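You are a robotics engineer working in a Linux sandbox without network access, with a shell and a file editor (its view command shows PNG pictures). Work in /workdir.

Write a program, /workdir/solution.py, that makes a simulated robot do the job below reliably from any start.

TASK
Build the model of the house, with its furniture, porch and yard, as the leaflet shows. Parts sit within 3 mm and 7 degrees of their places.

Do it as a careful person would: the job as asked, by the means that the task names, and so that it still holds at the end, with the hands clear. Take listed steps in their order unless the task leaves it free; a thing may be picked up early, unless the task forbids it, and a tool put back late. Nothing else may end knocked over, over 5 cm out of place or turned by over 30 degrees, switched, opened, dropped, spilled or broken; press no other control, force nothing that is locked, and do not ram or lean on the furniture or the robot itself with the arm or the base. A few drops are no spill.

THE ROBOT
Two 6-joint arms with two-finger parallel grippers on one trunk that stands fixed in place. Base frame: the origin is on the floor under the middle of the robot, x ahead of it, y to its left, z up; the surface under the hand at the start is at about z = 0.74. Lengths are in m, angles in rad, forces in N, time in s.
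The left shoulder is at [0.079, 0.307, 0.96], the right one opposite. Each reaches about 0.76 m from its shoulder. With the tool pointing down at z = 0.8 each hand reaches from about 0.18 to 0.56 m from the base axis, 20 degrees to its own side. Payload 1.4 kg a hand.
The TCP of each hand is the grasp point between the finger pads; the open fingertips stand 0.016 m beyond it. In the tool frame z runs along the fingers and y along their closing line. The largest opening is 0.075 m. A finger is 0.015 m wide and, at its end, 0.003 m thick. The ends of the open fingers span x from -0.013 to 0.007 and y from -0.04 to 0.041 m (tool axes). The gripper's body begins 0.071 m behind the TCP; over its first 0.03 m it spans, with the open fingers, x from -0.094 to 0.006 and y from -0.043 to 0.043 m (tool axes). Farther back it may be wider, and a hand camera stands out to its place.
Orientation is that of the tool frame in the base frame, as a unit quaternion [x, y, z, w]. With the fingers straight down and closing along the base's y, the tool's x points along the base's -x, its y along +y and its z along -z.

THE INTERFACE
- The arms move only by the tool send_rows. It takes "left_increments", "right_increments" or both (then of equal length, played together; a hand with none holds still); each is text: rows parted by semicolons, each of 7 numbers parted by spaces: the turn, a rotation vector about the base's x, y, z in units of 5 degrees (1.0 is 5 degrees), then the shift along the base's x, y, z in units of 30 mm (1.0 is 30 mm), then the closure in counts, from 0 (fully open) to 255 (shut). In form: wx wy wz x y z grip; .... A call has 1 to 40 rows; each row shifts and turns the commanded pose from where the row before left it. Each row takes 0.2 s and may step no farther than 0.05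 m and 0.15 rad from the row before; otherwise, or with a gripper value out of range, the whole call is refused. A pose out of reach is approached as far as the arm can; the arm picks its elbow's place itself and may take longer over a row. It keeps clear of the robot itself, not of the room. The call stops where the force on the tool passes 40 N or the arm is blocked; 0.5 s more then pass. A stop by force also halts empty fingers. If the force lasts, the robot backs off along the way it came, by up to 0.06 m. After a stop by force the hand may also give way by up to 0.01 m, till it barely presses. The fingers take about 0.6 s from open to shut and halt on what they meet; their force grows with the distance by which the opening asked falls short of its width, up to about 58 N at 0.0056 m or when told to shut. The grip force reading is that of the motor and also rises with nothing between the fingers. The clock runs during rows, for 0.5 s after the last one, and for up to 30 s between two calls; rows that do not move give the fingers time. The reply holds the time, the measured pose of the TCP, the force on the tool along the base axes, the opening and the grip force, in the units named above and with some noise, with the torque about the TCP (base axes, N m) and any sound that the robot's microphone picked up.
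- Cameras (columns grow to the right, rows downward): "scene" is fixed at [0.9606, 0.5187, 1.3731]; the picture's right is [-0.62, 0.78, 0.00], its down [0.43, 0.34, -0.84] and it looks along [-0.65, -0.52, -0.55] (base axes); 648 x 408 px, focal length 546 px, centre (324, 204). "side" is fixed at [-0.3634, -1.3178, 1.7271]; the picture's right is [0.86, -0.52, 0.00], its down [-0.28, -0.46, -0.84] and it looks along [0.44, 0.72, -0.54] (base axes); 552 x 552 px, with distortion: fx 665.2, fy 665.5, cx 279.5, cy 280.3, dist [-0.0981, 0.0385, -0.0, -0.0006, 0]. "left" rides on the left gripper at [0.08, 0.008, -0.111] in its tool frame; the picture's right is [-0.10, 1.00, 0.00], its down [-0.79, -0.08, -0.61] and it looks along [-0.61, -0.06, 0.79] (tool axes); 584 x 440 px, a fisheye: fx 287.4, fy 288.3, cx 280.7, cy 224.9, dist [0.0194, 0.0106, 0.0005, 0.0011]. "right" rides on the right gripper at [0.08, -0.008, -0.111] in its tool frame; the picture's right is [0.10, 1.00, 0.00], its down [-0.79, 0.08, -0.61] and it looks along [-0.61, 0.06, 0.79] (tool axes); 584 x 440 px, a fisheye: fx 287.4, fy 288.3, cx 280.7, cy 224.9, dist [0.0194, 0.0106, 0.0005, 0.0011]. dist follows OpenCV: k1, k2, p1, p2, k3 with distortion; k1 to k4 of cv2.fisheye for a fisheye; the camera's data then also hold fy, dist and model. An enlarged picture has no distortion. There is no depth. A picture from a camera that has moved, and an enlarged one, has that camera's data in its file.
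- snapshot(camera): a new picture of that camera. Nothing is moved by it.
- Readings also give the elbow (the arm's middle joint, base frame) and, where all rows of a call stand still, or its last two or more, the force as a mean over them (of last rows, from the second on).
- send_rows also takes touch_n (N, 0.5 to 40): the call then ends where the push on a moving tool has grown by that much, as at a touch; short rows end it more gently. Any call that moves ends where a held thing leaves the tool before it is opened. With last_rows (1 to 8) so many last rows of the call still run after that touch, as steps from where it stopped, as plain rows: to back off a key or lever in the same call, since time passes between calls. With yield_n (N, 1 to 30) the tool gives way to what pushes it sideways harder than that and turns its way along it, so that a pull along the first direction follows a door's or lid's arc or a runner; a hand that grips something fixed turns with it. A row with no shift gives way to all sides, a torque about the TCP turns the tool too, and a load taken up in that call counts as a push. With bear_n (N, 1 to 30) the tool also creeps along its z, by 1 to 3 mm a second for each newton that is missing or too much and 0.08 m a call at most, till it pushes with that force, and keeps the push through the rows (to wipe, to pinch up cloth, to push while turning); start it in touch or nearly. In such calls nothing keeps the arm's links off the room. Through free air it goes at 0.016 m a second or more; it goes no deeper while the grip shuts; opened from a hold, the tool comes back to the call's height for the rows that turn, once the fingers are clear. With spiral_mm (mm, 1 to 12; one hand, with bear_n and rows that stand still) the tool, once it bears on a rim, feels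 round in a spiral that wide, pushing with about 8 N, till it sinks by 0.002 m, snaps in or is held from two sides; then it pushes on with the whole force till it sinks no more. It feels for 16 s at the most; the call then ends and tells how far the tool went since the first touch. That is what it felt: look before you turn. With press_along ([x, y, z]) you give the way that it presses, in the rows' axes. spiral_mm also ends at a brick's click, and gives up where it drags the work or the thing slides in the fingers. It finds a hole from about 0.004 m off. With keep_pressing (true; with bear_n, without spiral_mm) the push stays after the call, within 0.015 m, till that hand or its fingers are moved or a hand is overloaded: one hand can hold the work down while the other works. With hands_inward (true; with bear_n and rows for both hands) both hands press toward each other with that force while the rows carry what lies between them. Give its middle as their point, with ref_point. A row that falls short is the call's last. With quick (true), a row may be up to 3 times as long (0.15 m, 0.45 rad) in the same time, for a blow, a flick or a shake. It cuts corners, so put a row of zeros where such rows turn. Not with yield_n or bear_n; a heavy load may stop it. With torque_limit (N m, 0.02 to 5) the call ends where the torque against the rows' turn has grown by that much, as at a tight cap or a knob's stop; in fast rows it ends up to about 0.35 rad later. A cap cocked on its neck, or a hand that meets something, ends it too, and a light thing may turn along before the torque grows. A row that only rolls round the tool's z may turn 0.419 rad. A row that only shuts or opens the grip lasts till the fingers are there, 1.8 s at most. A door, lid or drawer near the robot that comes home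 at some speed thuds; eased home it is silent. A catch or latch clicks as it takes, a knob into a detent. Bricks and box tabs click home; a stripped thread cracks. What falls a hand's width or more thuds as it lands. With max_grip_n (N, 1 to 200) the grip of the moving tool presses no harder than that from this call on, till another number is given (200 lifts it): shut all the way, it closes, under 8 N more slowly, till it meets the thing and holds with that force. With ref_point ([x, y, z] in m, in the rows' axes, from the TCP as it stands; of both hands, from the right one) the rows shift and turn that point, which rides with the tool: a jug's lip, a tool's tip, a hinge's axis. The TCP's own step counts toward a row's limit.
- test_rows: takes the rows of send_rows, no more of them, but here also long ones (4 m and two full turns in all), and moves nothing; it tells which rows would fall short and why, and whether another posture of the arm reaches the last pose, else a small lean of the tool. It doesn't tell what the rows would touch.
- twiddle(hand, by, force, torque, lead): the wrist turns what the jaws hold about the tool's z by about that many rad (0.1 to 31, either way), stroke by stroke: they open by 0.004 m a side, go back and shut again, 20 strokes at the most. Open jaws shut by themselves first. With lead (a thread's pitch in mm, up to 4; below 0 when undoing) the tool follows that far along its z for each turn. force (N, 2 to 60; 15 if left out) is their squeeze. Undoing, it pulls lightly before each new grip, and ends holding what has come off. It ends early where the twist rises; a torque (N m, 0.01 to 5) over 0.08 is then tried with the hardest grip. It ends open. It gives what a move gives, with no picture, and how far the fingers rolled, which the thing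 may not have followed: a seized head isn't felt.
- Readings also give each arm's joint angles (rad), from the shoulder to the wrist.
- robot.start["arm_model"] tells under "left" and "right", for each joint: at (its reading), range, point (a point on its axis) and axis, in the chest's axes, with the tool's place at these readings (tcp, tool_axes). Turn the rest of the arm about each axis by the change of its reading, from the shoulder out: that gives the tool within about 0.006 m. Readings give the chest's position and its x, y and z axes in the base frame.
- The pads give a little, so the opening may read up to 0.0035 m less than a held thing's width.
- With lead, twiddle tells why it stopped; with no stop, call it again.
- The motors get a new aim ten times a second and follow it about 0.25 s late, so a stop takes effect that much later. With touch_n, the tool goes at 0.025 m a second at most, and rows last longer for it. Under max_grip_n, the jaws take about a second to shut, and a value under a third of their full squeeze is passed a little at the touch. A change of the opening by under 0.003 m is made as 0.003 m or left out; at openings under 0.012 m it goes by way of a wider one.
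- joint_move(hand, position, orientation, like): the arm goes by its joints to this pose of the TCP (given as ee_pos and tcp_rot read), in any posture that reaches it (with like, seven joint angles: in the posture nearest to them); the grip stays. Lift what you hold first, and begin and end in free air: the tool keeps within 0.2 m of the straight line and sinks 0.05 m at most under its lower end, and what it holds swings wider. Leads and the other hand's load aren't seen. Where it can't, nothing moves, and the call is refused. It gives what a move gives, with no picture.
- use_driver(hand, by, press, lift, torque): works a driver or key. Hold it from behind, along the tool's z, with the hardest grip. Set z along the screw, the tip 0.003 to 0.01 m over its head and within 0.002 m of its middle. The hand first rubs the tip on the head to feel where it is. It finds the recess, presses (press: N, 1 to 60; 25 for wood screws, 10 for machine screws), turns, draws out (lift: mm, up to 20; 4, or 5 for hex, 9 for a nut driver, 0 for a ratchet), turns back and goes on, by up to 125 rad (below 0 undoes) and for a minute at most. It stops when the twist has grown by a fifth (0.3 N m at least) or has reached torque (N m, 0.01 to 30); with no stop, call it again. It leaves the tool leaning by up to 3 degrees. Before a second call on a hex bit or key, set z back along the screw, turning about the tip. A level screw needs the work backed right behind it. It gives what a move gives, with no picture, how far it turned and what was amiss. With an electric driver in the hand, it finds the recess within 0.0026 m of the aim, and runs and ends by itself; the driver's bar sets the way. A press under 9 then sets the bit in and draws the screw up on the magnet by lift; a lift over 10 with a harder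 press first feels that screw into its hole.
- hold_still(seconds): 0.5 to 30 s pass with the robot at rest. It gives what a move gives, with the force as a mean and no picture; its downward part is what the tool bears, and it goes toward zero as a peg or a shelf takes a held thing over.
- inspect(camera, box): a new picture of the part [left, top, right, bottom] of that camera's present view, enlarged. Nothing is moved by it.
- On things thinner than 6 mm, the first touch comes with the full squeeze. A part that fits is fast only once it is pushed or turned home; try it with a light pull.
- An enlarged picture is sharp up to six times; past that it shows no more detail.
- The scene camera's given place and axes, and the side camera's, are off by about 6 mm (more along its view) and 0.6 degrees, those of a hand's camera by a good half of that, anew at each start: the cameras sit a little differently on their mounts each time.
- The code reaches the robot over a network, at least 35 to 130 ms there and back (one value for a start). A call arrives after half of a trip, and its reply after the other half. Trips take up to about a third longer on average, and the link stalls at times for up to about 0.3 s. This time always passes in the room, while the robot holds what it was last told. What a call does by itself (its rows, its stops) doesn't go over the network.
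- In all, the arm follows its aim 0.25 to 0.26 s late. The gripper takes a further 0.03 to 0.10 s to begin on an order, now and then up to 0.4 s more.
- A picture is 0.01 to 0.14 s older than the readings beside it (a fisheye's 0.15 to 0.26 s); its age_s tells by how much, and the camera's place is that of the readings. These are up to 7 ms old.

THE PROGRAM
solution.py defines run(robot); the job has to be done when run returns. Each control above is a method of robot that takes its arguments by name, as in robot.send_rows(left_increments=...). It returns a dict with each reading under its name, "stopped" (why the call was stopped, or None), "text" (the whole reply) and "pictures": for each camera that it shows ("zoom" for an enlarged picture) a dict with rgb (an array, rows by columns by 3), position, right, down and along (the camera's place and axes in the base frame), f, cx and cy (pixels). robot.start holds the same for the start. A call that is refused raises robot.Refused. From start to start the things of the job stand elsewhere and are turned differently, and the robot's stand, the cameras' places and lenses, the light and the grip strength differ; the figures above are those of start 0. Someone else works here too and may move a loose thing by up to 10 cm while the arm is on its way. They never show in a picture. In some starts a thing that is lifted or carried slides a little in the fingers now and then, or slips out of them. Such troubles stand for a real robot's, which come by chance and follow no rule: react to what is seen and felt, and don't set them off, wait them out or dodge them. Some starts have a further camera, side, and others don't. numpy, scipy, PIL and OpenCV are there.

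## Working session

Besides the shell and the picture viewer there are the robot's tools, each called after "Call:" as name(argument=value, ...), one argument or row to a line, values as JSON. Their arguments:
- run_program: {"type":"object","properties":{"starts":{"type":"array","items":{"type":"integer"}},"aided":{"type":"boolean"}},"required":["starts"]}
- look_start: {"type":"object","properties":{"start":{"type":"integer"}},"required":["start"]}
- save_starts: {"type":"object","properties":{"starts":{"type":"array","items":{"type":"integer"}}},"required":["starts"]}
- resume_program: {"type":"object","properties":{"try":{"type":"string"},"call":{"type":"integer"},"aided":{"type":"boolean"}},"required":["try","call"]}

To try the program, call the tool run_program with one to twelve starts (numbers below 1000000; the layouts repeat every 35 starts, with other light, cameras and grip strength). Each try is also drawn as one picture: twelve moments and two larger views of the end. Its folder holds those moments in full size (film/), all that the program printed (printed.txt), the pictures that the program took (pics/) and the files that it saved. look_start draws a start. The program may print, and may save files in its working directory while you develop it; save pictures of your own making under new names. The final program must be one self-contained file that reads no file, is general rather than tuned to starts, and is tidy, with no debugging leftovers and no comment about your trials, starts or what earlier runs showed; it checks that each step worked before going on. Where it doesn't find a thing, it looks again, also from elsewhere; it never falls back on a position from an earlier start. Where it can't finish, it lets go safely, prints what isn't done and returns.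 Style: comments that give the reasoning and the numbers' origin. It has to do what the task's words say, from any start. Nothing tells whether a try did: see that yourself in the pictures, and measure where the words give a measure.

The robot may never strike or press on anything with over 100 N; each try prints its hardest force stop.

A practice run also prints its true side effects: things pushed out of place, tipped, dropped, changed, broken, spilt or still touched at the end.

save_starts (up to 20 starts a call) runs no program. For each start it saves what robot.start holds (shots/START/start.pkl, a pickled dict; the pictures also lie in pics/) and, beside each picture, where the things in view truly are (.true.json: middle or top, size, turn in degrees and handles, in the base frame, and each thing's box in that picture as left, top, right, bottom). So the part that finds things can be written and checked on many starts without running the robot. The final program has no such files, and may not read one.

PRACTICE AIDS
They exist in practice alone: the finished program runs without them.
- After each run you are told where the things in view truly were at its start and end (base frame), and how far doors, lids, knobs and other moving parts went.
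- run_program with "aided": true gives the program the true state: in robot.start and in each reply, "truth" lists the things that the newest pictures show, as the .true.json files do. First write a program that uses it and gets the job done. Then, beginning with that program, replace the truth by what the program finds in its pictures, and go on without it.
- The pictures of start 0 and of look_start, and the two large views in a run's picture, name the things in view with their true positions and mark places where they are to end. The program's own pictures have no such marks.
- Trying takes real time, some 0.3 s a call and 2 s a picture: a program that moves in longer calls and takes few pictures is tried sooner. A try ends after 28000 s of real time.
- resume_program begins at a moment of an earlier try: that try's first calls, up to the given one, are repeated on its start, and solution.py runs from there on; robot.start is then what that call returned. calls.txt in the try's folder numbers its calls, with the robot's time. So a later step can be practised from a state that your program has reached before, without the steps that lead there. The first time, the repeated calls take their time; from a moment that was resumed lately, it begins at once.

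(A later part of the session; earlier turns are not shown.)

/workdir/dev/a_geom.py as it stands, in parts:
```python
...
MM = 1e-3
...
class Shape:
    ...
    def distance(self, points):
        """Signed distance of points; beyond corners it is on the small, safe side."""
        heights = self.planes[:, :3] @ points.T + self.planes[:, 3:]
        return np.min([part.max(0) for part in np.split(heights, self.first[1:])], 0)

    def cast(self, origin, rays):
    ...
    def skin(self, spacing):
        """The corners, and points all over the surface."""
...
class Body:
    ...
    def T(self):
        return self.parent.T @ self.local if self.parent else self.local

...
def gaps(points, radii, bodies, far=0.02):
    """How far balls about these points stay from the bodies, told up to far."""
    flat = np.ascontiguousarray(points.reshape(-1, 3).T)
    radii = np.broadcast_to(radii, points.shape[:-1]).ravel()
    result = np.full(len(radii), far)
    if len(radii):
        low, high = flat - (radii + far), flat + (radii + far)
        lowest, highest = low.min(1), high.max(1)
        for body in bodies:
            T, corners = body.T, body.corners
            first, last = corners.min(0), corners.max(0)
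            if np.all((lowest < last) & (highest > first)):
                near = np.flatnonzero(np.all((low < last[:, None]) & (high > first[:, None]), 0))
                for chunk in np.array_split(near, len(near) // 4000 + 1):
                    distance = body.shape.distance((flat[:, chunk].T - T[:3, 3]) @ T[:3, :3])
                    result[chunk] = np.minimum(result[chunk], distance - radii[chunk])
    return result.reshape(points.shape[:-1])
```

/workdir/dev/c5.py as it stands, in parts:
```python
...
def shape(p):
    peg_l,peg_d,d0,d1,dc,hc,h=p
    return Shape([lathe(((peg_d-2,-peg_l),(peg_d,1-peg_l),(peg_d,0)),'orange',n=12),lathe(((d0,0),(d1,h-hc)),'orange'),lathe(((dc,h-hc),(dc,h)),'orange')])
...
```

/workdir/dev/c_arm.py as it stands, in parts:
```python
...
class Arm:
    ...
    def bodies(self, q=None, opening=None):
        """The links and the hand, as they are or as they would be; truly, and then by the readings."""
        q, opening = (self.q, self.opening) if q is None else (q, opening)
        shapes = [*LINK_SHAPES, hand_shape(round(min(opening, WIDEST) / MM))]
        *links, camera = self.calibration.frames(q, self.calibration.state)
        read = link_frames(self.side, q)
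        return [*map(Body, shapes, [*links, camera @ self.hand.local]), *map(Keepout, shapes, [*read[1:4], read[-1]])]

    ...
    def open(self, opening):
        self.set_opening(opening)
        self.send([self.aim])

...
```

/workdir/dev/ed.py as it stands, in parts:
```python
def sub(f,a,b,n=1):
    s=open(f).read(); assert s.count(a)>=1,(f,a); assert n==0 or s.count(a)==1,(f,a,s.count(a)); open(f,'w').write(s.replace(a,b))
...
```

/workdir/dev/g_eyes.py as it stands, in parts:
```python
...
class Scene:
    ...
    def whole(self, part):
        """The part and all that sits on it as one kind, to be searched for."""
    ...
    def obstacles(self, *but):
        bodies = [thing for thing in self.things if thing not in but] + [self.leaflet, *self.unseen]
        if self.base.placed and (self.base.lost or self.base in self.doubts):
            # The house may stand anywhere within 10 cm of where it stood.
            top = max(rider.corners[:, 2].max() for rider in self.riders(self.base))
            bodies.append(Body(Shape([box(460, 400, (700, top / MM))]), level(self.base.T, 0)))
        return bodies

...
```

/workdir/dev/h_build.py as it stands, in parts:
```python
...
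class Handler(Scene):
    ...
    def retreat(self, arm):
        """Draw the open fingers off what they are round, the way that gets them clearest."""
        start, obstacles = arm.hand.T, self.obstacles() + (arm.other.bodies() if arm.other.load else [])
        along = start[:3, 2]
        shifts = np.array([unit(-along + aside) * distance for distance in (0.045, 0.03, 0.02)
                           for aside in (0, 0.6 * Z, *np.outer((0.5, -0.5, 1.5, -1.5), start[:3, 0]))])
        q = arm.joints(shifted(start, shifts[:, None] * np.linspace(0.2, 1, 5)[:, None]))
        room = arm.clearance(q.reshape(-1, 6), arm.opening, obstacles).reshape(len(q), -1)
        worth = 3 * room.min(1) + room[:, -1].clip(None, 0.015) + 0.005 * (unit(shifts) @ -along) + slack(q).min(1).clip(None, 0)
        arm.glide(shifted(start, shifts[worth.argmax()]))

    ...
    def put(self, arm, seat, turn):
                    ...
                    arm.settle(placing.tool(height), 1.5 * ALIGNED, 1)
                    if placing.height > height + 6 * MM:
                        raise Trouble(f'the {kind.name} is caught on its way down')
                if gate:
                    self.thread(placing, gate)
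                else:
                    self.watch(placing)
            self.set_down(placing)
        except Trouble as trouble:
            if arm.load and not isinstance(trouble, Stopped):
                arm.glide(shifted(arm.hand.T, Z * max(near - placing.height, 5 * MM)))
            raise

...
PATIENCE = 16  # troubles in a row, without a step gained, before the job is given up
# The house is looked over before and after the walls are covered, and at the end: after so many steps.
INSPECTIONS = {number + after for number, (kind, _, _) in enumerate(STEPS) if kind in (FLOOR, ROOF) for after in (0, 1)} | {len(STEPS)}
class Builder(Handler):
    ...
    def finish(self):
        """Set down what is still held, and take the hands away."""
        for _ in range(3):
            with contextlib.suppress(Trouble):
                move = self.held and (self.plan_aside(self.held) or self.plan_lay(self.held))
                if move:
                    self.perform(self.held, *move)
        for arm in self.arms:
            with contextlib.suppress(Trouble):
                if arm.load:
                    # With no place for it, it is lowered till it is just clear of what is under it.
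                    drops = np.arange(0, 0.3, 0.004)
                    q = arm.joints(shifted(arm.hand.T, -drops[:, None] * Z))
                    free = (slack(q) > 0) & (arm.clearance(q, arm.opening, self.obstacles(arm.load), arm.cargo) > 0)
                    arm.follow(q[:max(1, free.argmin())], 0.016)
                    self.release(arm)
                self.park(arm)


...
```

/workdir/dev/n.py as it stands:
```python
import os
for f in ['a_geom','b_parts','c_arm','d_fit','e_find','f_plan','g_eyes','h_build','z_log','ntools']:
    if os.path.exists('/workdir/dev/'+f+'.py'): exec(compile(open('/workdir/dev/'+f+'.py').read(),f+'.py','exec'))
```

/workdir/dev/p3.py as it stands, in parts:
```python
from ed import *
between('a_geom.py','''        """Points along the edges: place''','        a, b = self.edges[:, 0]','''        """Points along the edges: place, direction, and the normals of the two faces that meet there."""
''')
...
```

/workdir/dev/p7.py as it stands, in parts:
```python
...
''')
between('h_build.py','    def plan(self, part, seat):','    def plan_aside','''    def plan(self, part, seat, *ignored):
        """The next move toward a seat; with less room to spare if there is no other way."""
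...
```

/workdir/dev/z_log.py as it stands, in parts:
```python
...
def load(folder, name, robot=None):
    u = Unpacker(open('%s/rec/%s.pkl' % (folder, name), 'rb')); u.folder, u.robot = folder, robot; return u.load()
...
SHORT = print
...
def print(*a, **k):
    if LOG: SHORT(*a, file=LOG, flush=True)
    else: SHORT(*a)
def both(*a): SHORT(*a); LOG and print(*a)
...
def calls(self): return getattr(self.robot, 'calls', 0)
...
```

```bash
cd /workdir/dev; mkdir -p old10; cp [a-h]_*.py old10/; cat ed.py; python3 - <<'E'
from ed import sub
sub('a_geom.py', """        heights = self.planes[:, :3] @ points.T + self.planes[:, 3:]
        return np.min([part.max(0) for part in np.split(heights, self.first[1:])], 0)
""", """        if len(points) > 4000:  # in batches, to spare the memory
            return np.concatenate([self.distance(batch) for batch in np.array_split(points, len(points) // 4000 + 1)])
        heights = self.planes[:, :3] @ points.T + self.planes[:, 3:]
        return np.min([part.max(0) for part in np.split(heights, self.first[1:])], 0)
""")
sub('a_geom.py', """                for chunk in np.array_split(near, len(near) // 4000 + 1):
                    distance = body.shape.distance((flat[:, chunk].T - T[:3, 3]) @ T[:3, :3])
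                    result[chunk] = np.minimum(result[chunk], distance - radii[chunk])
""", """                distance = body.shape.distance((flat[:, near].T - T[:3, 3]) @ T[:3, :3])
                result[near] = np.minimum(result[near], distance - radii[near])
""")
sub('h_build.py', "start, obstacles = arm.hand.T, self.obstacles() + (arm.other.bodies() if arm.other.load else [])", "start, obstacles = arm.hand.T, self.obstacles() + arm.other.bodies()")
E
sed -n 1,266p d_fit.py
```

```text
def sub(f,a,b,n=1):
    s=open(f).read(); assert s.count(a)>=1,(f,a); assert n==0 or s.count(a)==1,(f,a,s.count(a)); open(f,'w').write(s.replace(a,b))
def between(f,a,b,new):
    s=open(f).read(); i=s.index(a); j=s.index(b,i+1) if b else len(s); open(f,'w').write(s[:i]+new+s[j:])


# ----------------------------------------------------------------------------------------------
# Measuring: the edges of known shapes are fitted to the pictures. Cameras and things are
# adjusted together, so what counts (a part against its hole) doesn't rest on the arm's readings.
# ----------------------------------------------------------------------------------------------

# A body's support, the share of its edges that are found, is about 0.7 where it is and 0.25 where it isn't.
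PLAIN, SHOWN, UNTOLD, GONE = 0.62, 0.47, 0.42, 0.31
FAINT = {SOFA: 0.41}  # in place of SHOWN: it has rounded edges, and much the colour of the table


def direction(steps):
    """Which of eight directions these steps in a picture have."""
    return np.round(np.arctan2(steps[..., 1], steps[..., 0]) * 8 / np.pi).astype(int) % 8


class View:
    """A picture, the Body that stands for its camera (x right, y down, z along), and what blocks it."""

    def __init__(self, picture, camera, blockers=()):
        self.camera, self.blockers = camera, list(blockers)
        self.rgb = np.asarray(picture['rgb'])
        self.size = np.array(self.rgb.shape[1::-1])
        self.f = np.array([picture['f'], picture.get('fy', picture['f'])], float)
        self.centre = np.array([picture['cx'], picture['cy']], float) - 0.5
        self.lens, self.dist = picture.get('model'), picture.get('dist')
        self.claim([], [])

    def image(self):
        return cv2.GaussianBlur(self.rgb.astype(np.float32), (0, 0), 0.8)

    @property
    def eye(self):
        return self.camera.T[:3, 3]

    def pixels(self, rays):
        """Directions in the camera's axes to pixels."""
        x, y, z = np.moveaxis(rays, -1, 0)
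        if self.lens == 'fisheye':
            r = np.sqrt(x * x + y * y) + 1e-12
            a = np.arctan2(r, z)
            gain = a / r * np.polyval([*self.dist[::-1], 1], a * a)
            x, y = x * gain, y * gain
        else:
            x, y = x / np.maximum(z, 1e-6), y / np.maximum(z, 1e-6)
            if self.lens:
                k1, k2, p1, p2, k3 = self.dist
                r2 = np.minimum(x * x + y * y, 1.0)
                gain = 1 + r2 * (k1 + r2 * (k2 + r2 * k3))
                x, y = x * gain + 2 * p1 * x * y + p2 * (r2 + 2 * x * x), y * gain + p1 * (r2 + 2 * y * y) + 2 * p2 * x * y
        return np.stack([x * self.f[0] + self.centre[0], y * self.f[1] + self.centre[1]], -1)

    def project(self, points):
        return self.pixels(apply(inv(self.camera.T), points))

    def rays(self, pixels):
        """Pixels to unit directions in the base frame."""
        xy = (pixels - self.centre) / self.f
        if self.lens == 'fisheye':
            a = r = length(xy)[..., None] + 1e-12
            for _ in range(5):
                a = r / np.polyval([*self.dist[::-1], 1], a * a)
            local = np.concatenate([xy / r * np.sin(a), np.cos(a)], -1)
        else:
            local = np.concatenate([xy, np.ones_like(xy[..., :1])], -1)
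            for _ in range(4 if self.lens else 0):
                local[..., :2] += (pixels - self.pixels(local)) / self.f
        return unit(local) @ self.camera.T[:3, :3].T

    def inside(self, pixels, margin=2):
        u, v = np.moveaxis(pixels, -1, 0)
        ok = (u >= margin) & (v >= margin) & (u <= self.size[0] - 1 - margin) & (v <= self.size[1] - 1 - margin)
        if self.lens == 'fisheye':  # its corners are black beyond about 315 px
            ok &= (u - self.centre[0]) ** 2 + (v - self.centre[1]) ** 2 < 305 ** 2
        return ok

    def frame(self, points, border):
        """The square to enlarge so as to show these points, or None if the whole picture does as well."""
        pixels = self.project(points)
        low, high = pixels.min(0), pixels.max(0)
        side = max((high - low).max() + 2 * border * self.f[0] / length(points - self.eye).mean(), self.size[0] / 6)
        corner = np.clip((low + high - side) / 2, 0, self.size - side)
        return [int(v) for v in (*corner, *(corner + side))] if side < 0.7 * self.size[1] else None

    def sample(self, pixels):
        flat = pixels.reshape(len(pixels), -1, 2).astype(np.float32)
        colours = cv2.remap(self.image, flat, None, cv2.INTER_LINEAR, borderMode=cv2.BORDER_REPLICATE)
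        return colours.reshape(*pixels.shape[:-1], 3)

    def depth(self, rays, others):
        """How far these rays get before they meet the other bodies or the robot."""
        return cast([*others, *self.blockers], self.eye, rays)

    def shows(self, points, others):
        ok = self.inside(self.project(points))
        sight = points[ok] - self.eye
        ok[ok] = self.depth(unit(sight), others) > length(sight) - 0.3 * MM
        return ok

    def edges_of(self, body, others, spacing=6):
        """The edge points of a body that this view should show, every so many pixels, and the steps between them."""
        eye = apply(inv(body.T), self.eye)
        pixel = max(length(eye - body.shape.middle), 0.08) / self.f[0]
        spacing = max(spacing * pixel, 0.5 * MM, body.shape.radius / 60)
        points, along = body.shape.seen_edges(eye, spacing)
        ok = self.shows(apply(body.T, points), [other for other in others if other is not body])
        return points[ok], along[ok] * spacing

    def claim(self, bodies, others, anew=True):
        """Mark the edges of these bodies with their directions: they are no sign of any other body."""
        if anew:
            self.claimers, self.claims = [], np.zeros(self.size[::-1], np.uint8)
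        for body in bodies:
            self.claimers.append(body)
            points, steps = self.edges_of(body, others)
            ends = self.project(apply(body.T, np.stack([points - 0.7 * steps, points + 0.7 * steps], 1)))
            width = int(max(4, 1.1 * MM * self.f[0] / length(body.middle - self.eye)))
            directions = direction(ends[:, 1] - ends[:, 0])
            for k in np.unique(directions):
                cv2.polylines(self.claims, list(np.int32(16 * ends[directions == k])), False, int(k) + 1, width, shift=4)

    def claimed(self, pixels, directions):
        u, v = np.moveaxis((pixels + 0.5).clip(0, self.size - 1).astype(int), -1, 0)
        marks = self.claims[v, u]
        return (marks > 0) & ((marks - directions) % 8 <= 2)


class Matches:
    """For each visible edge point of a body, the strongest steps of colour within reach across it."""

    def __init__(self, view, body, others, reach, spacing=6):
        self.view, self.body = view, body
        self.points, along = view.edges_of(body, others, spacing)
        self.count = len(self.points)
        if not self.count:
            return
        T = inv(view.camera.T) @ body.T
        sight = apply(T, self.points)
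        ray = unit(sight)
        self.across = unit(np.cross(ray, along @ T[:3, :3].T))
        # Pixels per radian across the edge, so that all below is in pixels for any lens.
        place = view.pixels(ray)
        tangent = unit(view.pixels(ray + 1e-4 * np.cross(self.across, ray)) - place)
        normal = np.c_[-tangent[:, 1], tangent[:, 0]]
        self.scale = ((view.pixels(ray + 1e-4 * self.across) - place) * normal).sum(1) / 1e-4
        self.density = np.abs(self.scale) / length(sight)  # pixels per metre
        span, side = (int(np.clip(np.ceil(size * np.median(self.density)), *limits)) for size, limits in ((reach, (3, 60)), (MM, (2, 9))))
        grid = (place[:, None, None] + np.arange(-span - side, span + side + 1)[:, None, None] * normal[:, None, None]
                + np.array([-2, 0, 2])[:, None] * tangent[:, None, None])
        profile = view.sample(grid).mean(2)

        def steps(over, shift=0):
            before, here, after = (profile[:, side + shift + k:][:, :2 * span + 1] for k in (-over, 0, over))
            # Steps in dark places count for more, as they do for the eye.
            return length(after - before) / np.sqrt((here.mean(2) + 40) / 160)

        left, mid, right = (steps(1, shift) / 2 for shift in (-1, 0, 1))
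        # The mortar lines make steps too, but a millimetre off them both sides are alike.
        peak = np.where((mid > left) & (mid >= right), np.minimum(mid, steps(side) / 4), 0)
        if body not in view.claimers:
            claimed = view.claimed(grid[:, side:-side, 1], direction(tangent)[:, None])
            peak[claimed] = 0
            self.count -= claimed[:, span].sum()
        best = np.argsort(-peak, axis=1)[:, :4 + span // 12]
        left, mid, right, peak = (np.take_along_axis(v, best, 1) for v in (left, mid, right, peak))
        self.offsets = best - span + 0.5 * (left - right) / np.minimum(left - 2 * mid + right, -1e-6)
        self.strength = peak ** 2 / (peak ** 2 + 8.0 ** 2) * (peak / (peak.max(1, keepdims=True) + 1e-6)) ** 0.7

    def terms(self, blur):
        """Each point's distance from its likely step, in blurs; its weight; its place; the distance's gradient."""
        camera = self.view.camera.T
        world = apply(self.body.T, self.points)
        sight = world - camera[..., None, :3, 3]
        blur = np.maximum(blur * self.density, 1.0)
        normal = self.across @ camera[..., :3, :3].swapaxes(-1, -2) * (self.scale / length(sight) / blur)[..., None]
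        gap = (sight * normal).sum(-1)[..., None] - self.offsets / blur[:, None]
        share = self.strength * np.exp(-0.5 * gap ** 2)
        total = share.sum(-1)
        return (share * gap).sum(-1) / (total + 1e-9), total / (total + 0.2), world, normal

    def support(self):
        """How many of the edge points have a clear step right on them."""
        return min(self.terms(0.4 * MM)[1].sum(), self.count) if self.count else 0.0


def adjust(matches, priors, blurs):
    """Gauss-Newton over the bodies in priors, {body: (pose, covariance)} in their parents' frames.

    Returns their new covariances.
    """
    slot = {body: slice(6 * i, 6 * i + 6) for i, body in enumerate(priors)}
    for blur in blurs:
        H, g = np.zeros((6 * len(slot),) * 2), np.zeros(6 * len(slot))
        for body, (T, covariance) in priors.items():
            H[slot[body], slot[body]] = np.linalg.inv(covariance)
            g[slot[body]] = np.linalg.solve(covariance, difference(body.local, T))
        frames = {body: (body.T[:3, 3], body.parent.T[:3, :3] if body.parent else np.eye(3)) for body in slot}
        for m in matches:
            residual, weight, world, normal = m.terms(blur)
            # A point is good to half a blur. Neighbours share their errors, so no more than 60 count.
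            w = 2 * np.sqrt(weight * min(1, 60 / m.count))
            J = np.zeros((len(world), len(g)))
            for sign, moved in ((1, m.body), (-1, m.view.camera)):
                for body in frames.keys() & moved.lineage():
                    origin, axes = frames[body]
                    J[:, slot[body]] += np.c_[np.cross(world - origin, normal) @ axes, normal @ axes] * (sign * w[:, None])
            H += J.T @ J
            g += J.T @ (residual * w)
        step = -np.linalg.solve(H, g)
        for body in slot:
            body.local = nudged(body.local, step[slot[body]])
    covariance = np.linalg.inv(H)
    return {body: covariance[slot[body], slot[body]] for body in slot}


def fit(pairs, others, priors, reach):
    """Fit each (view, body), searching ever nearer. Returns the last matches and the covariances."""
    for reach in np.geomspace(reach, 1.2 * MM, max(2, int(np.log2(reach / (0.6 * MM)) + 0.7))):
        matches = [m for m in (Matches(view, body, others, reach) for view, body in pairs) if m.count > 3]
        pairs = [(m.view, m.body) for m in matches]
        covariances = adjust(matches, priors, np.geomspace(reach / 2, reach / 5, 4))
    return matches, covariances


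def support(matches, body=None):
    """The share of the edge points (of this body) that were found. A mere handful leaves it untold."""
    own = [m for m in matches if body in (None, m.body)]
    return (sum(m.support() for m in own) + 20 * UNTOLD) / (sum(m.count for m in own) + 20)


def distinct(shape, poses, apart, count):
    """The first so many poses that differ from all before them by more than apart."""
    corners = apply(poses, np.array([shape.low, shape.high, (shape.low[0], shape.high[1], shape.low[2])]))
    kept, free = [], np.ones(len(poses), bool)
    while free.any() and len(kept) < count:
        kept.append(free.argmax())
        free &= length(corners - corners[kept[-1]]).max(1) > apart
    return poses[kept]


def best_fit(pairs, others, body, covariance):
    """Fit a body that may be off by this much, or, if it doesn't show plainly there, by more. Its support.

    Parallel edges leave false fits beside the true one, so the fits start from the likeliest of many poses.
    """
    shape, T, results = body.shape, body.local, []
    for doubt in (covariance, 6 * covariance):
        body.local, poses = T, scattered(T, doubt, 1000)
        reach = max(5 * MM, np.percentile(length(apply(poses, shape.corners) - apply(T, shape.corners)).max(1), 80))
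        matches = [m for m in (Matches(view, seen, others, reach, 14) for view, seen in pairs) if m.count > 3]
        for blur, count in ((reach / 6, 50), (reach / 10, 5)):
            body.local = poses
            votes = sum((m.terms(blur)[1].sum(-1) for m in matches), np.zeros(len(poses)))
            best = distinct(shape, poses[np.argsort(-votes)], 2 * MM, count)
            poses = np.concatenate([scattered(start, doubt / 12, 14) for start in best])
        for body.local, reach in ((T, 1.2 * MM), *((start, 2.5 * MM) for start in (T, *best))):
            shown = support(fit(pairs, others, {body: (T, doubt)}, reach)[0])
            # Of two fits that show about equally well, the nearer one is the likelier.
            off = difference(body.local, T)
            results.append((shown - 0.02 * np.sqrt(off @ np.linalg.solve(covariance, off)), shown, body.local))
        _, shown, body.local = max(results, key=lambda result: result[0])
        if shown > PLAIN:
            break
    return shown
```

```bash
cd /workdir/dev; grep -n "Trouble" z_log.py | head; python3 - <<'E'
from ed import sub
sub('h_build.py', """# The house is looked over before""", """SETBACKS = Trouble, ValueError  # the latter is numpy's answer to a fit or a plan that has degenerated
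# The house is looked over before""")
sub('h_build.py', """            except Trouble as trouble:
                print(f'Step""", """            except SETBACKS as trouble:
                print(f'Step""")
sub('h_build.py', """        except Trouble as trouble:
            print(f'Looking""", """        except SETBACKS as trouble:
            print(f'Looking""")
sub('h_build.py', "with contextlib.suppress(Trouble):", "with contextlib.suppress(*SETBACKS):", 0)
E
./mk; grep -n "TROUBLE" -B6 -A3 z_log.py | head -30
cat > d2.py <<'E'
exec(open('n.py').read())
import resource
b=load('/workdir/runs/029_start34','end'); k=b.whole(b.base); t=time.time(); s=k.shape.skin(6*MM); SHORT(len(s), time.time()-t, resource.getrusage(0).ru_maxrss//1024)
SHORT(gaps(np.zeros((0,3)),0,b.things).shape, gaps(np.array([[.3,-.1,.9],[.9,.9,.9]]),0,b.things))
E
python3 d2.py
```

```text
183:    except Trouble as e: both('TROUBLE c%d step %d' % (calls(self), len(self.done) + 1), e); raise
177-@wrap(Builder, 'step')
178-def _(old, self):
179-    if LOG: dump(self, 's%04d' % calls(self))
180-    print('STEP c%d t%.0f mem %d' % (calls(self), time.time() - LAST.get('t0', 0), peak()))
181-    if LAST.get('until') and LAST['until'](self): return False
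182-    try: return old(self)
183:    except Trouble as e: both('TROUBLE c%d step %d' % (calls(self), len(self.done) + 1), e); raise
11691 0.9209003448486328 173
(0,) [0.006 0.02 ]
```

```bash
cd /workdir/dev; python3 - <<'E'
from ed import sub
sub('z_log.py', "    except Trouble as e: both('TROUBLE c%d step %d' % (calls(self), len(self.done) + 1), e); raise", "    except Trouble as e: both('TROUBLE c%d step %d' % (calls(self), len(self.done) + 1), e); raise\n    except ValueError: both('VALUEERROR', traceback.format_exc()[-600:]); raise")
E
./mk
```

```text
(no output)
```

Call:
run_program(
  starts=[70,71,38,39,40,111,42,50,93,63],
)

```text
start 70: the program ran to its end; ended at 2436 s after 1032 calls; force stops 0; side effects: none; picture: runs/032_start70/film.png
truly, at the start (base frame, m): model lawn base middle [0.345, -0.031, 0.76], turned -94.0 degrees; brick doorway wall middle [0.245, 0.2, 0.788], turned -90.0 degrees; long brick wall middle [0.335, 0.2, 0.788], turned -90.0 degrees; short brick wall middle [0.44, 0.135, 0.788], turned 0.0 degrees; short brick wall middle [0.44, 0.225, 0.788], turned 0.0 degrees; long blue wall middle [0.2, 0.2, 0.788], turned -90.0 degrees; long blue wall middle [0.29, 0.2, 0.788], turned -90.0 degrees; short blue wall middle [0.44, 0.18, 0.788], turned 0.0 degrees; short blue wall middle [0.44, 0.27, 0.788], turned 0.0 degrees; tiny dining table middle [0.215, 0.335, 0.764], turned -90.0 degrees; tiny sofa middle [0.314, 0.432, 0.755], turned 177.0 degrees; tiny bed middle [0.295, 0.365, 0.764], turned 99.0 degrees; porch column middle [0.47, -0.44, 0.785], turned -90.0 degrees; porch column middle [0.26, -0.44, 0.785], turned -90.0 degrees; porch roof middle [0.432, 0.313, 0.761], turned -170.0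 degrees; model tree middle [0.315, -0.44, 0.786], turned -90.0 degrees
truly, at the end (base frame, m): model lawn base middle [0.345, -0.031, 0.76], turned -94.0 degrees; brick doorway wall middle [0.321, -0.03, 0.798], turned -94.0 degrees; long brick wall middle [0.425, -0.036, 0.798], turned -94.0 degrees; short brick wall middle [0.368, -0.105, 0.798], turned -4.0 degrees; short brick wall middle [0.378, 0.039, 0.798], turned -4.0 degrees; long blue wall middle [0.425, -0.037, 0.871], turned -94.0 degrees; long blue wall middle [0.321, -0.03, 0.871], turned -94.0 degrees; short blue wall middle [0.368, -0.105, 0.871], turned -4.0 degrees; short blue wall middle [0.378, 0.038, 0.871], turned -4.0 degrees; tiny dining table middle [0.371, -0.065, 0.778], turned 86.0 degrees; tiny sofa middle [0.387, -0.006, 0.778], turned -94.0 degrees; tiny bed middle [0.371, -0.075, 0.851], turned -94.0 degrees; porch column middle [0.292, -0.047, 0.795], turned 86.0 degrees; porch column middle [0.294, -0.009, 0.795], turned 86.0 degrees; porch roof middle [0.293, -0.028, 0.833], turned -95.0 degrees; model tree middle [0.286, 0.073, 0.796], turned 67.0 degrees
TROUBLE c413 step 9 the porch roof does not show before the left hand
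TROUBLE c419 step 9 the porch roof does not show before the left hand
TROUBLE c426 step 9 the porch roof does not show before the left hand
TROUBLE c434 step 9 the porch roof does not show before the left hand
TROUBLE c441 step 9 the porch roof does not show before the left hand
TROUBLE c449 step 9 the porch roof does not show before the left hand
TROUBLE c456 step 9 the porch roof does not show before the left hand
 RESEAT c893 long_blue 4.0 7.3
seated 20 worst [1.8 2.8] confirms 18
time 1940 calls 1032 mem 438

start 71: the program ran to its end; ended at 2270 s after 960 calls; force stops 0; side effects: none; picture: runs/032_start71/film.png
truly, at the start (base frame, m): model lawn base middle [0.345, -0.05, 0.76], turned -90.0 degrees; brick doorway wall middle [0.245, 0.2, 0.788], turned -90.0 degrees; long brick wall middle [0.335, 0.2, 0.788], turned -90.0 degrees; short brick wall middle [0.44, 0.135, 0.788], turned 0.0 degrees; short brick wall middle [0.44, 0.225, 0.788], turned 0.0 degrees; long blue wall middle [0.2, 0.2, 0.788], turned -90.0 degrees; long blue wall middle [0.29, 0.2, 0.788], turned -90.0 degrees; short blue wall middle [0.44, 0.18, 0.788], turned 0.0 degrees; short blue wall middle [0.44, 0.27, 0.788], turned 0.0 degrees; tiny dining table middle [0.239, 0.363, 0.764], turned -140.0 degrees; tiny sofa middle [0.326, 0.317, 0.764], turned -44.0 degrees; tiny bed middle [0.409, 0.365, 0.764], turned 16.0 degrees; porch column middle [0.47, -0.44, 0.785], turned -90.0 degrees; porch column middle [0.26, -0.44, 0.785], turned -90.0 degrees; porch roof middle [0.511, 0.358, 0.761], turned -127.0 degrees; model tree middle [0.369, -0.461, 0.782], turned -140.0 degrees
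truly, at the end (base frame, m): model lawn base middle [0.345, -0.05, 0.76], turned -90.0 degrees; brick doorway wall middle [0.321, -0.051, 0.798], turned -90.0 degrees; long brick wall middle [0.425, -0.05, 0.798], turned -90.0 degrees; short brick wall middle [0.373, -0.122, 0.798], turned 0.0 degrees; short brick wall middle [0.373, 0.022, 0.798], turned 0.0 degrees; long blue wall middle [0.425, -0.05, 0.871], turned -90.0 degrees; long blue wall middle [0.321, -0.049, 0.871], turned -90.0 degrees; short blue wall middle [0.373, -0.122, 0.871], turned 0.0 degrees; short blue wall middle [0.374, 0.022, 0.871], turned 0.0 degrees; tiny dining table middle [0.373, -0.082, 0.778], turned -90.0 degrees; tiny sofa middle [0.385, -0.022, 0.778], turned -90.0 degrees; tiny bed middle [0.373, -0.092, 0.851], turned -90.0 degrees; porch column middle [0.293, -0.069, 0.795], turned 90.0 degrees; porch column middle [0.293, -0.031, 0.795], turned 90.0 degrees; porch roof middle [0.293, -0.05, 0.833], turned -90.0 degrees; model tree middle [0.407, -0.158, 0.796], turned -121.0 degrees
TROUBLE c162 step 2 the left arm stopped: a pose was out of reach
TROUBLE c767 step 18 the left arm has no free way
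TROUBLE c767 step 18 the left arm has no free way
TROUBLE c767 step 18 the left arm has no free way
TROUBLE c767 step 18 the left arm has no free way
TROUBLE c767 step 18 the left arm has no free way
TROUBLE c767 step 18 the left arm has no free way
TROUBLE c767 step 18 the left arm has no free way
TROUBLE c767 step 18 the left arm has no free way
TROUBLE c767 step 18 the left arm has no free way
TROUBLE c767 step 18 the left arm has no free way
TROUBLE c767 step 18 the left arm has no free way
TROUBLE c891 step 20 the chimney pot does not show before the right hand
seated 20 worst [1.6 3. ] confirms 12
time 1852 calls 960 mem 413

start 38: the program ran to its end; ended at 2343 s after 1039 calls; force stops 0; side effects: none; picture: runs/032_start38/film.png
truly, at the start (base frame, m): model lawn base middle [0.345, -0.05, 0.76], turned -90.0 degrees; brick doorway wall middle [0.245, 0.2, 0.788], turned -90.0 degrees; long brick wall middle [0.335, 0.2, 0.788], turned -90.0 degrees; short brick wall middle [0.44, 0.135, 0.788], turned 0.0 degrees; short brick wall middle [0.44, 0.225, 0.788], turned 0.0 degrees; long blue wall middle [0.2, 0.2, 0.788], turned -90.0 degrees; long blue wall middle [0.29, 0.2, 0.788], turned -90.0 degrees; short blue wall middle [0.44, 0.18, 0.788], turned 0.0 degrees; short blue wall middle [0.44, 0.27, 0.788], turned 0.0 degrees; tiny dining table middle [0.215, 0.335, 0.764], turned -90.0 degrees; tiny sofa middle [0.532, 0.362, 0.76], turned 135.0 degrees; tiny bed middle [0.367, 0.406, 0.762], turned 18.0 degrees; porch column middle [0.47, -0.44, 0.785], turned -90.0 degrees; porch column middle [0.26, -0.44, 0.785], turned -90.0 degrees; porch roof middle [0.468, 0.437, 0.752], turned -98.0 degrees; model tree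 middle [0.315, -0.44, 0.786], turned -90.0 degrees
truly, at the end (base frame, m): model lawn base middle [0.345, -0.05, 0.76], turned -90.0 degrees; brick doorway wall middle [0.321, -0.05, 0.798], turned -90.0 degrees; long brick wall middle [0.425, -0.05, 0.798], turned -90.0 degrees; short brick wall middle [0.373, -0.122, 0.798], turned 0.0 degrees; short brick wall middle [0.373, 0.022, 0.798], turned 0.0 degrees; long blue wall middle [0.426, -0.051, 0.871], turned -90.0 degrees; long blue wall middle [0.321, -0.05, 0.871], turned -90.0 degrees; short blue wall middle [0.374, -0.123, 0.871], turned 0.0 degrees; short blue wall middle [0.374, 0.021, 0.871], turned 0.0 degrees; tiny dining table middle [0.373, -0.082, 0.778], turned -90.0 degrees; tiny sofa middle [0.385, -0.022, 0.778], turned -90.0 degrees; tiny bed middle [0.374, -0.092, 0.851], turned -91.0 degrees; porch column middle [0.293, -0.069, 0.795], turned 90.0 degrees; porch column middle [0.293, -0.031, 0.795], turned 0.0 degrees; porch roof middle [0.293, -0.05, 0.833], turned 90.0 degrees; model tree middle [0.279, 0.05, 0.796], turned -70.0 degrees
TROUBLE c678 step 14 the bed sits askew in the fingers
seated 20 worst [2.2 2.9] confirms 12
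time 1879 calls 1039 mem 444

start 39: the program ran to its end; ended at 2204 s after 981 calls; force stops 0; side effects: none; picture: runs/032_start39/film.png
truly, at the start (base frame, m): model lawn base middle [0.341, -0.08, 0.76], turned -96.0 degrees; brick doorway wall middle [0.245, 0.15, 0.788], turned -90.0 degrees; long brick wall middle [0.335, 0.15, 0.788], turned -90.0 degrees; short brick wall middle [0.44, 0.085, 0.788], turned 0.0 degrees; short brick wall middle [0.44, 0.175, 0.788], turned 0.0 degrees; long blue wall middle [0.2, 0.15, 0.788], turned -90.0 degrees; long blue wall middle [0.29, 0.15, 0.788], turned -90.0 degrees; short blue wall middle [0.44, 0.13, 0.788], turned 0.0 degrees; short blue wall middle [0.44, 0.22, 0.788], turned 0.0 degrees; tiny dining table middle [0.215, 0.285, 0.764], turned -90.0 degrees; tiny sofa middle [0.522, 0.406, 0.755], turned -99.0 degrees; tiny bed middle [0.357, 0.323, 0.764], turned 106.0 degrees; porch column middle [0.47, -0.49, 0.785], turned -90.0 degrees; porch column middle [0.26, -0.49, 0.785], turned -90.0 degrees; porch roof middle [0.459, 0.348, 0.761], turned -42.0 degrees; model tree middle [0.315, -0.49, 0.786], turned -90.0 degrees
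truly, at the end (base frame, m): model lawn base middle [0.341, -0.08, 0.76], turned -96.0 degrees; brick doorway wall middle [0.317, -0.078, 0.798], turned -96.0 degrees; long brick wall middle [0.421, -0.089, 0.798], turned -96.0 degrees; short brick wall middle [0.361, -0.155, 0.798], turned -6.0 degrees; short brick wall middle [0.376, -0.011, 0.798], turned -7.0 degrees; long blue wall middle [0.421, -0.089, 0.871], turned -96.0 degrees; long blue wall middle [0.318, -0.077, 0.871], turned -96.0 degrees; short blue wall middle [0.362, -0.155, 0.871], turned -7.0 degrees; short blue wall middle [0.377, -0.012, 0.871], turned -6.0 degrees; tiny dining table middle [0.365, -0.115, 0.778], turned 84.0 degrees; tiny sofa middle [0.384, -0.057, 0.778], turned -97.0 degrees; tiny bed middle [0.365, -0.125, 0.851], turned -96.0 degrees; porch column middle [0.287, -0.093, 0.795], turned 84.0 degrees; porch column middle [0.291, -0.055, 0.795], turned -6.0 degrees; porch roof middle [0.289, -0.075, 0.833], turned -96.0 degrees; model tree middle [0.286, 0.027, 0.796], turned -75.0 degrees
seated 20 worst [1.7 2.3] confirms 12
time 1781 calls 981 mem 443

start 40: the program ran to its end; ended at 2352 s after 1000 calls; force stops 0; side effects: none; picture: runs/032_start40/film.png
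truly, at the start (base frame, m): model lawn base middle [0.395, -0.1, 0.76], turned -90.0 degrees; brick doorway wall middle [0.295, 0.15, 0.788], turned -90.0 degrees; long brick wall middle [0.385, 0.15, 0.788], turned -90.0 degrees; short brick wall middle [0.49, 0.085, 0.788], turned 0.0 degrees; short brick wall middle [0.49, 0.175, 0.788], turned 0.0 degrees; long blue wall middle [0.25, 0.15, 0.788], turned -90.0 degrees; long blue wall middle [0.34, 0.15, 0.788], turned -90.0 degrees; short blue wall middle [0.49, 0.13, 0.788], turned 0.0 degrees; short blue wall middle [0.49, 0.22, 0.788], turned 0.0 degrees; tiny dining table middle [0.265, 0.285, 0.764], turned -90.0 degrees; tiny sofa middle [0.485, 0.39, 0.755], turned -159.0 degrees; tiny bed middle [0.377, 0.385, 0.755], turned -26.0 degrees; porch column middle [0.52, -0.49, 0.785], turned -90.0 degrees; porch column middle [0.31, -0.49, 0.785], turned -90.0 degrees; porch roof middle [0.593, 0.269, 0.757], turned -121.0 degrees; model tree middle [0.373, -0.432, 0.782], turned 2.0 degrees
truly, at the end (base frame, m): model lawn base middle [0.395, -0.1, 0.76], turned -90.0 degrees; brick doorway wall middle [0.371, -0.1, 0.798], turned -90.0 degrees; long brick wall middle [0.475, -0.1, 0.798], turned -90.0 degrees; short brick wall middle [0.423, -0.172, 0.798], turned 0.0 degrees; short brick wall middle [0.423, -0.028, 0.798], turned 0.0 degrees; long blue wall middle [0.476, -0.1, 0.871], turned -90.0 degrees; long blue wall middle [0.372, -0.1, 0.871], turned -90.0 degrees; short blue wall middle [0.423, -0.172, 0.871], turned 0.0 degrees; short blue wall middle [0.423, -0.028, 0.871], turned 0.0 degrees; tiny dining table middle [0.423, -0.132, 0.778], turned -90.0 degrees; tiny sofa middle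 [0.435, -0.072, 0.778], turned -91.0 degrees; tiny bed middle [0.424, -0.142, 0.851], turned -91.0 degrees; porch column middle [0.343, -0.119, 0.795], turned 0.0 degrees; porch column middle [0.343, -0.081, 0.795], turned 90.0 degrees; porch roof middle [0.343, -0.1, 0.833], turned -90.0 degrees; model tree middle [0.329, 0.0, 0.796], turned -107.0 degrees
TROUBLE c103 step 1 the sofa does not show before the left hand
seated 20 worst [1.8 2. ] confirms 14
time 1843 calls 1000 mem 414

start 111: the program ran to its end; ended at 2057 s after 906 calls; force stops 0; side effects: none; picture: runs/032_start111/film.png
truly, at the start (base frame, m): model lawn base middle [0.359, -0.015, 0.76], turned -12.0 degrees; brick doorway wall middle [0.245, 0.2, 0.788], turned -90.0 degrees; long brick wall middle [0.335, 0.2, 0.788], turned -90.0 degrees; short brick wall middle [0.44, 0.135, 0.788], turned 0.0 degrees; short brick wall middle [0.44, 0.225, 0.788], turned 0.0 degrees; long blue wall middle [0.2, 0.2, 0.788], turned -90.0 degrees; long blue wall middle [0.29, 0.2, 0.788], turned -90.0 degrees; short blue wall middle [0.44, 0.18, 0.788], turned 0.0 degrees; short blue wall middle [0.44, 0.27, 0.788], turned 0.0 degrees; tiny dining table middle [0.241, 0.398, 0.764], turned -111.0 degrees; tiny sofa middle [0.491, 0.435, 0.755], turned 27.0 degrees; tiny bed middle [0.403, 0.306, 0.764], turned 85.0 degrees; porch column middle [0.47, -0.44, 0.785], turned -90.0 degrees; porch column middle [0.26, -0.44, 0.785], turned -90.0 degrees; porch roof middle [0.402, 0.38, 0.761], turned -43.0 degrees; model tree middle [0.315, -0.44, 0.786], turned -90.0 degrees
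truly, at the end (base frame, m): model lawn base middle [0.359, -0.015, 0.76], turned -12.0 degrees; brick doorway wall middle [0.354, -0.039, 0.798], turned -12.0 degrees; long brick wall middle [0.376, 0.063, 0.798], turned -12.0 degrees; short brick wall middle [0.435, -0.003, 0.798], turned -102.0 degrees; short brick wall middle [0.294, 0.027, 0.798], turned -102.0 degrees; long blue wall middle [0.376, 0.063, 0.871], turned 168.0 degrees; long blue wall middle [0.354, -0.039, 0.871], turned -12.0 degrees; short blue wall middle [0.436, -0.003, 0.871], turned -102.0 degrees; short blue wall middle [0.295, 0.027, 0.871], turned -102.0 degrees; tiny dining table middle [0.396, 0.005, 0.778], turned 168.0 degrees; tiny sofa middle [0.34, 0.03, 0.778], turned -12.0 degrees; tiny bed middle [0.407, 0.004, 0.851], turned -11.0 degrees; porch column middle [0.366, -0.07, 0.795], turned -12.0 degrees; porch column middle [0.33, -0.062, 0.795], turned -12.0 degrees; porch roof middle [0.348, -0.066, 0.833], turned 168.0 degrees; model tree middle [0.247, -0.058, 0.796], turned -123.0 degrees
seated 20 worst [2.1 3.3] confirms 10
time 1629 calls 906 mem 441

start 42: the program ran to its end; ended at 2247 s after 957 calls; force stops 0; side effects: none; picture: runs/032_start42/film.png
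truly, at the start (base frame, m): model lawn base middle [0.345, -0.05, 0.76], turned -90.0 degrees; brick doorway wall middle [0.245, 0.2, 0.788], turned -90.0 degrees; long brick wall middle [0.335, 0.2, 0.788], turned -90.0 degrees; short brick wall middle [0.44, 0.135, 0.788], turned 0.0 degrees; short brick wall middle [0.44, 0.225, 0.788], turned 0.0 degrees; long blue wall middle [0.2, 0.2, 0.788], turned -90.0 degrees; long blue wall middle [0.29, 0.2, 0.788], turned -90.0 degrees; short blue wall middle [0.44, 0.18, 0.788], turned 0.0 degrees; short blue wall middle [0.44, 0.27, 0.788], turned 0.0 degrees; tiny dining table middle [0.244, 0.37, 0.764], turned 25.0 degrees; tiny sofa middle [0.286, 0.441, 0.755], turned 148.0 degrees; tiny bed middle [0.345, 0.343, 0.764], turned 167.0 degrees; porch column middle [0.47, -0.44, 0.785], turned -90.0 degrees; porch column middle [0.26, -0.44, 0.785], turned -90.0 degrees; porch roof middle [0.526, 0.419, 0.752], turned -12.0 degrees; model tree middle [0.315, -0.44, 0.786], turned -90.0 degrees
truly, at the end (base frame, m): model lawn base middle [0.345, -0.05, 0.76], turned -90.0 degrees; brick doorway wall middle [0.321, -0.05, 0.798], turned -90.0 degrees; long brick wall middle [0.425, -0.05, 0.798], turned -90.0 degrees; short brick wall middle [0.373, -0.122, 0.798], turned 0.0 degrees; short brick wall middle [0.373, 0.022, 0.798], turned 0.0 degrees; long blue wall middle [0.425, -0.05, 0.871], turned -90.0 degrees; long blue wall middle [0.321, -0.05, 0.871], turned -90.0 degrees; short blue wall middle [0.373, -0.122, 0.871], turned 0.0 degrees; short blue wall middle [0.373, 0.022, 0.871], turned 0.0 degrees; tiny dining table middle [0.373, -0.082, 0.778], turned 90.0 degrees; tiny sofa middle [0.385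, -0.022, 0.778], turned -90.0 degrees; tiny bed middle [0.373, -0.092, 0.851], turned -90.0 degrees; porch column middle [0.293, -0.069, 0.795], turned 90.0 degrees; porch column middle [0.293, -0.031, 0.795], turned 90.0 degrees; porch roof middle [0.293, -0.051, 0.833], turned -90.0 degrees; model tree middle [0.407, -0.158, 0.796], turned -159.0 degrees
seated 20 worst [2.  2.6] confirms 14
time 1754 calls 957 mem 439

start 50: the program ran to its end; ended at 2568 s after 1135 calls; force stops 0; side effects: none; picture: runs/032_start50/film.png
truly, at the start (base frame, m): model lawn base middle [0.445, -0.1, 0.76], turned -90.0 degrees; brick doorway wall middle [0.345, 0.15, 0.788], turned -90.0 degrees; long brick wall middle [0.435, 0.15, 0.788], turned -90.0 degrees; short brick wall middle [0.54, 0.085, 0.788], turned 0.0 degrees; short brick wall middle [0.54, 0.175, 0.788], turned 0.0 degrees; long blue wall middle [0.3, 0.15, 0.788], turned -90.0 degrees; long blue wall middle [0.39, 0.15, 0.788], turned -90.0 degrees; short blue wall middle [0.54, 0.13, 0.788], turned 0.0 degrees; short blue wall middle [0.54, 0.22, 0.788], turned 0.0 degrees; tiny dining table middle [0.341, 0.332, 0.764], turned -72.0 degrees; tiny sofa middle [0.476, 0.304, 0.764], turned 166.0 degrees; tiny bed middle [0.643, 0.33, 0.755], turned -157.0 degrees; porch column middle [0.57, -0.49, 0.785], turned -90.0 degrees; porch column middle [0.36, -0.49, 0.785], turned -90.0 degrees; porch roof middle [0.557, 0.385, 0.752], turned 171.0 degrees; model tree middle [0.419, -0.459, 0.782], turned 77.0 degrees
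truly, at the end (base frame, m): model lawn base middle [0.445, -0.1, 0.76], turned -90.0 degrees; brick doorway wall middle [0.421, -0.1, 0.798], turned -90.0 degrees; long brick wall middle [0.525, -0.1, 0.798], turned -90.0 degrees; short brick wall middle [0.473, -0.172, 0.798], turned 0.0 degrees; short brick wall middle [0.473, -0.028, 0.798], turned 0.0 degrees; long blue wall middle [0.422, -0.099, 0.871], turned -90.0 degrees; long blue wall middle [0.526, -0.1, 0.871], turned -90.0 degrees; short blue wall middle [0.473, -0.172, 0.871], turned 0.0 degrees; short blue wall middle [0.474, -0.028, 0.871], turned 0.0 degrees; tiny dining table middle [0.473, -0.132, 0.778], turned -90.0 degrees; tiny sofa middle [0.485, -0.072, 0.778], turned -90.0 degrees; tiny bed middle [0.474, -0.142, 0.851], turned -90.0 degrees; porch column middle [0.393, -0.119, 0.795], turned -90.0 degrees; porch column middle [0.393, -0.081, 0.795], turned 0.0 degrees; porch roof middle [0.393, -0.1, 0.833], turned 90.0 degrees; model tree middle [0.379, 0.0, 0.796], turned -70.0 degrees
  !! call 574 stopped in row 9 (right hand): the held thing left the tool; the commanded pose is now the measured one []
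TROUBLE c574 step 13 the right arm stopped: stopped in row 9 (right hand): the held thing left the tool; the commanded pose is now the measured one
TROUBLE c712 step 15 the left arm stopped: a pose was out of reach
 RESEAT c1018 long_blue 4.4 7.5
seated 20 worst [2.1 2.8] confirms 18
time 2031 calls 1135 mem 438

start 93: the program ran to its end; ended at 2157 s after 958 calls; force stops 0; side effects: none; picture: runs/032_start93/film.png
truly, at the start (base frame, m): model lawn base middle [0.445, -0.1, 0.76], turned -90.0 degrees; brick doorway wall middle [0.345, 0.15, 0.788], turned -90.0 degrees; long brick wall middle [0.435, 0.15, 0.788], turned -90.0 degrees; short brick wall middle [0.54, 0.085, 0.788], turned 0.0 degrees; short brick wall middle [0.54, 0.175, 0.788], turned 0.0 degrees; long blue wall middle [0.3, 0.15, 0.788], turned -90.0 degrees; long blue wall middle [0.39, 0.15, 0.788], turned -90.0 degrees; short blue wall middle [0.54, 0.13, 0.788], turned 0.0 degrees; short blue wall middle [0.54, 0.22, 0.788], turned 0.0 degrees; tiny dining table middle [0.342, 0.275, 0.764], turned 143.0 degrees; tiny sofa middle [0.546, 0.368, 0.759], turned -142.0 degrees; tiny bed middle [0.514, 0.296, 0.764], turned -127.0 degrees; porch column middle [0.57, -0.49, 0.785], turned -90.0 degrees; porch column middle [0.36, -0.49, 0.785], turned -90.0 degrees; porch roof middle [0.643, 0.34, 0.757], turned -139.0 degrees; model tree middle [0.405, -0.466, 0.782], turned 81.0 degrees
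truly, at the end (base frame, m): model lawn base middle [0.445, -0.1, 0.76], turned -90.0 degrees; brick doorway wall middle [0.421, -0.101, 0.798], turned -90.0 degrees; long brick wall middle [0.525, -0.1, 0.798], turned -90.0 degrees; short brick wall middle [0.473, -0.172, 0.798], turned 0.0 degrees; short brick wall middle [0.473, -0.028, 0.798], turned 0.0 degrees; long blue wall middle [0.525, -0.1, 0.871], turned -90.0 degrees; long blue wall middle [0.42, -0.1, 0.871], turned -90.0 degrees; short blue wall middle [0.473, -0.172, 0.871], turned 0.0 degrees; short blue wall middle [0.473, -0.028, 0.871], turned 0.0 degrees; tiny dining table middle [0.473, -0.132, 0.778], turned 90.0 degrees; tiny sofa middle [0.485, -0.072, 0.778], turned -90.0 degrees; tiny bed middle [0.473, -0.142, 0.851], turned -90.0 degrees; porch column middle [0.393, -0.119, 0.795], turned 0.0 degrees; porch column middle [0.393, -0.081, 0.795], turned 0.0 degrees; porch roof middle [0.392, -0.101, 0.833], turned -90.0 degrees; model tree middle [0.379, 0.0, 0.796], turned -174.0 degrees
seated 20 worst [2.  3.3] confirms 12
time 1744 calls 958 mem 413

start 63: the program ran to its end; ended at 2055 s after 882 calls; force stops 0; side effects: none; picture: runs/032_start63/film.png
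truly, at the start (base frame, m): model lawn base middle [0.357, 0.002, 0.76], turned 2.0 degrees; brick doorway wall middle [0.245, 0.2, 0.788], turned -90.0 degrees; long brick wall middle [0.335, 0.2, 0.788], turned -90.0 degrees; short brick wall middle [0.44, 0.135, 0.788], turned 0.0 degrees; short brick wall middle [0.44, 0.225, 0.788], turned 0.0 degrees; long blue wall middle [0.2, 0.2, 0.788], turned -90.0 degrees; long blue wall middle [0.29, 0.2, 0.788], turned -90.0 degrees; short blue wall middle [0.44, 0.18, 0.788], turned 0.0 degrees; short blue wall middle [0.44, 0.27, 0.788], turned 0.0 degrees; tiny dining table middle [0.215, 0.335, 0.764], turned -90.0 degrees; tiny sofa middle [0.499, 0.431, 0.755], turned 158.0 degrees; tiny bed middle [0.539, 0.336, 0.755], turned 0.0 degrees; porch column middle [0.47, -0.44, 0.785], turned -90.0 degrees; porch column middle [0.26, -0.44, 0.785], turned -90.0 degrees; porch roof middle [0.29, 0.407, 0.76], turned -120.0 degrees; model tree middle [0.298, -0.407, 0.782], turned 98.0 degrees
truly, at the end (base frame, m): model lawn base middle [0.357, 0.002, 0.76], turned 2.0 degrees; brick doorway wall middle [0.358, -0.022, 0.798], turned 2.0 degrees; long brick wall middle [0.355, 0.082, 0.798], turned 1.0 degrees; short brick wall middle [0.428, 0.032, 0.798], turned -89.0 degrees; short brick wall middle [0.284, 0.028, 0.798], turned -89.0 degrees; long blue wall middle [0.355, 0.083, 0.871], turned 2.0 degrees; long blue wall middle [0.359, -0.023, 0.871], turned 2.0 degrees; short blue wall middle [0.429, 0.032, 0.871], turned -88.0 degrees; short blue wall middle [0.285, 0.028, 0.871], turned -88.0 degrees; tiny dining table middle [0.388, 0.031, 0.778], turned -178.0 degrees; tiny sofa middle [0.328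, 0.041, 0.778], turned 2.0 degrees; tiny bed middle [0.398, 0.032, 0.851], turned 2.0 degrees; porch column middle [0.377, -0.049, 0.795], turned -88.0 degrees; porch column middle [0.339, -0.051, 0.795], turned -89.0 degrees; porch roof middle [0.358, -0.05, 0.833], turned -178.0 degrees; model tree middle [0.259, -0.067, 0.796], turned -154.0 degrees
seated 20 worst [2.1 4. ] confirms 9
time 1663 calls 882 mem 414
```

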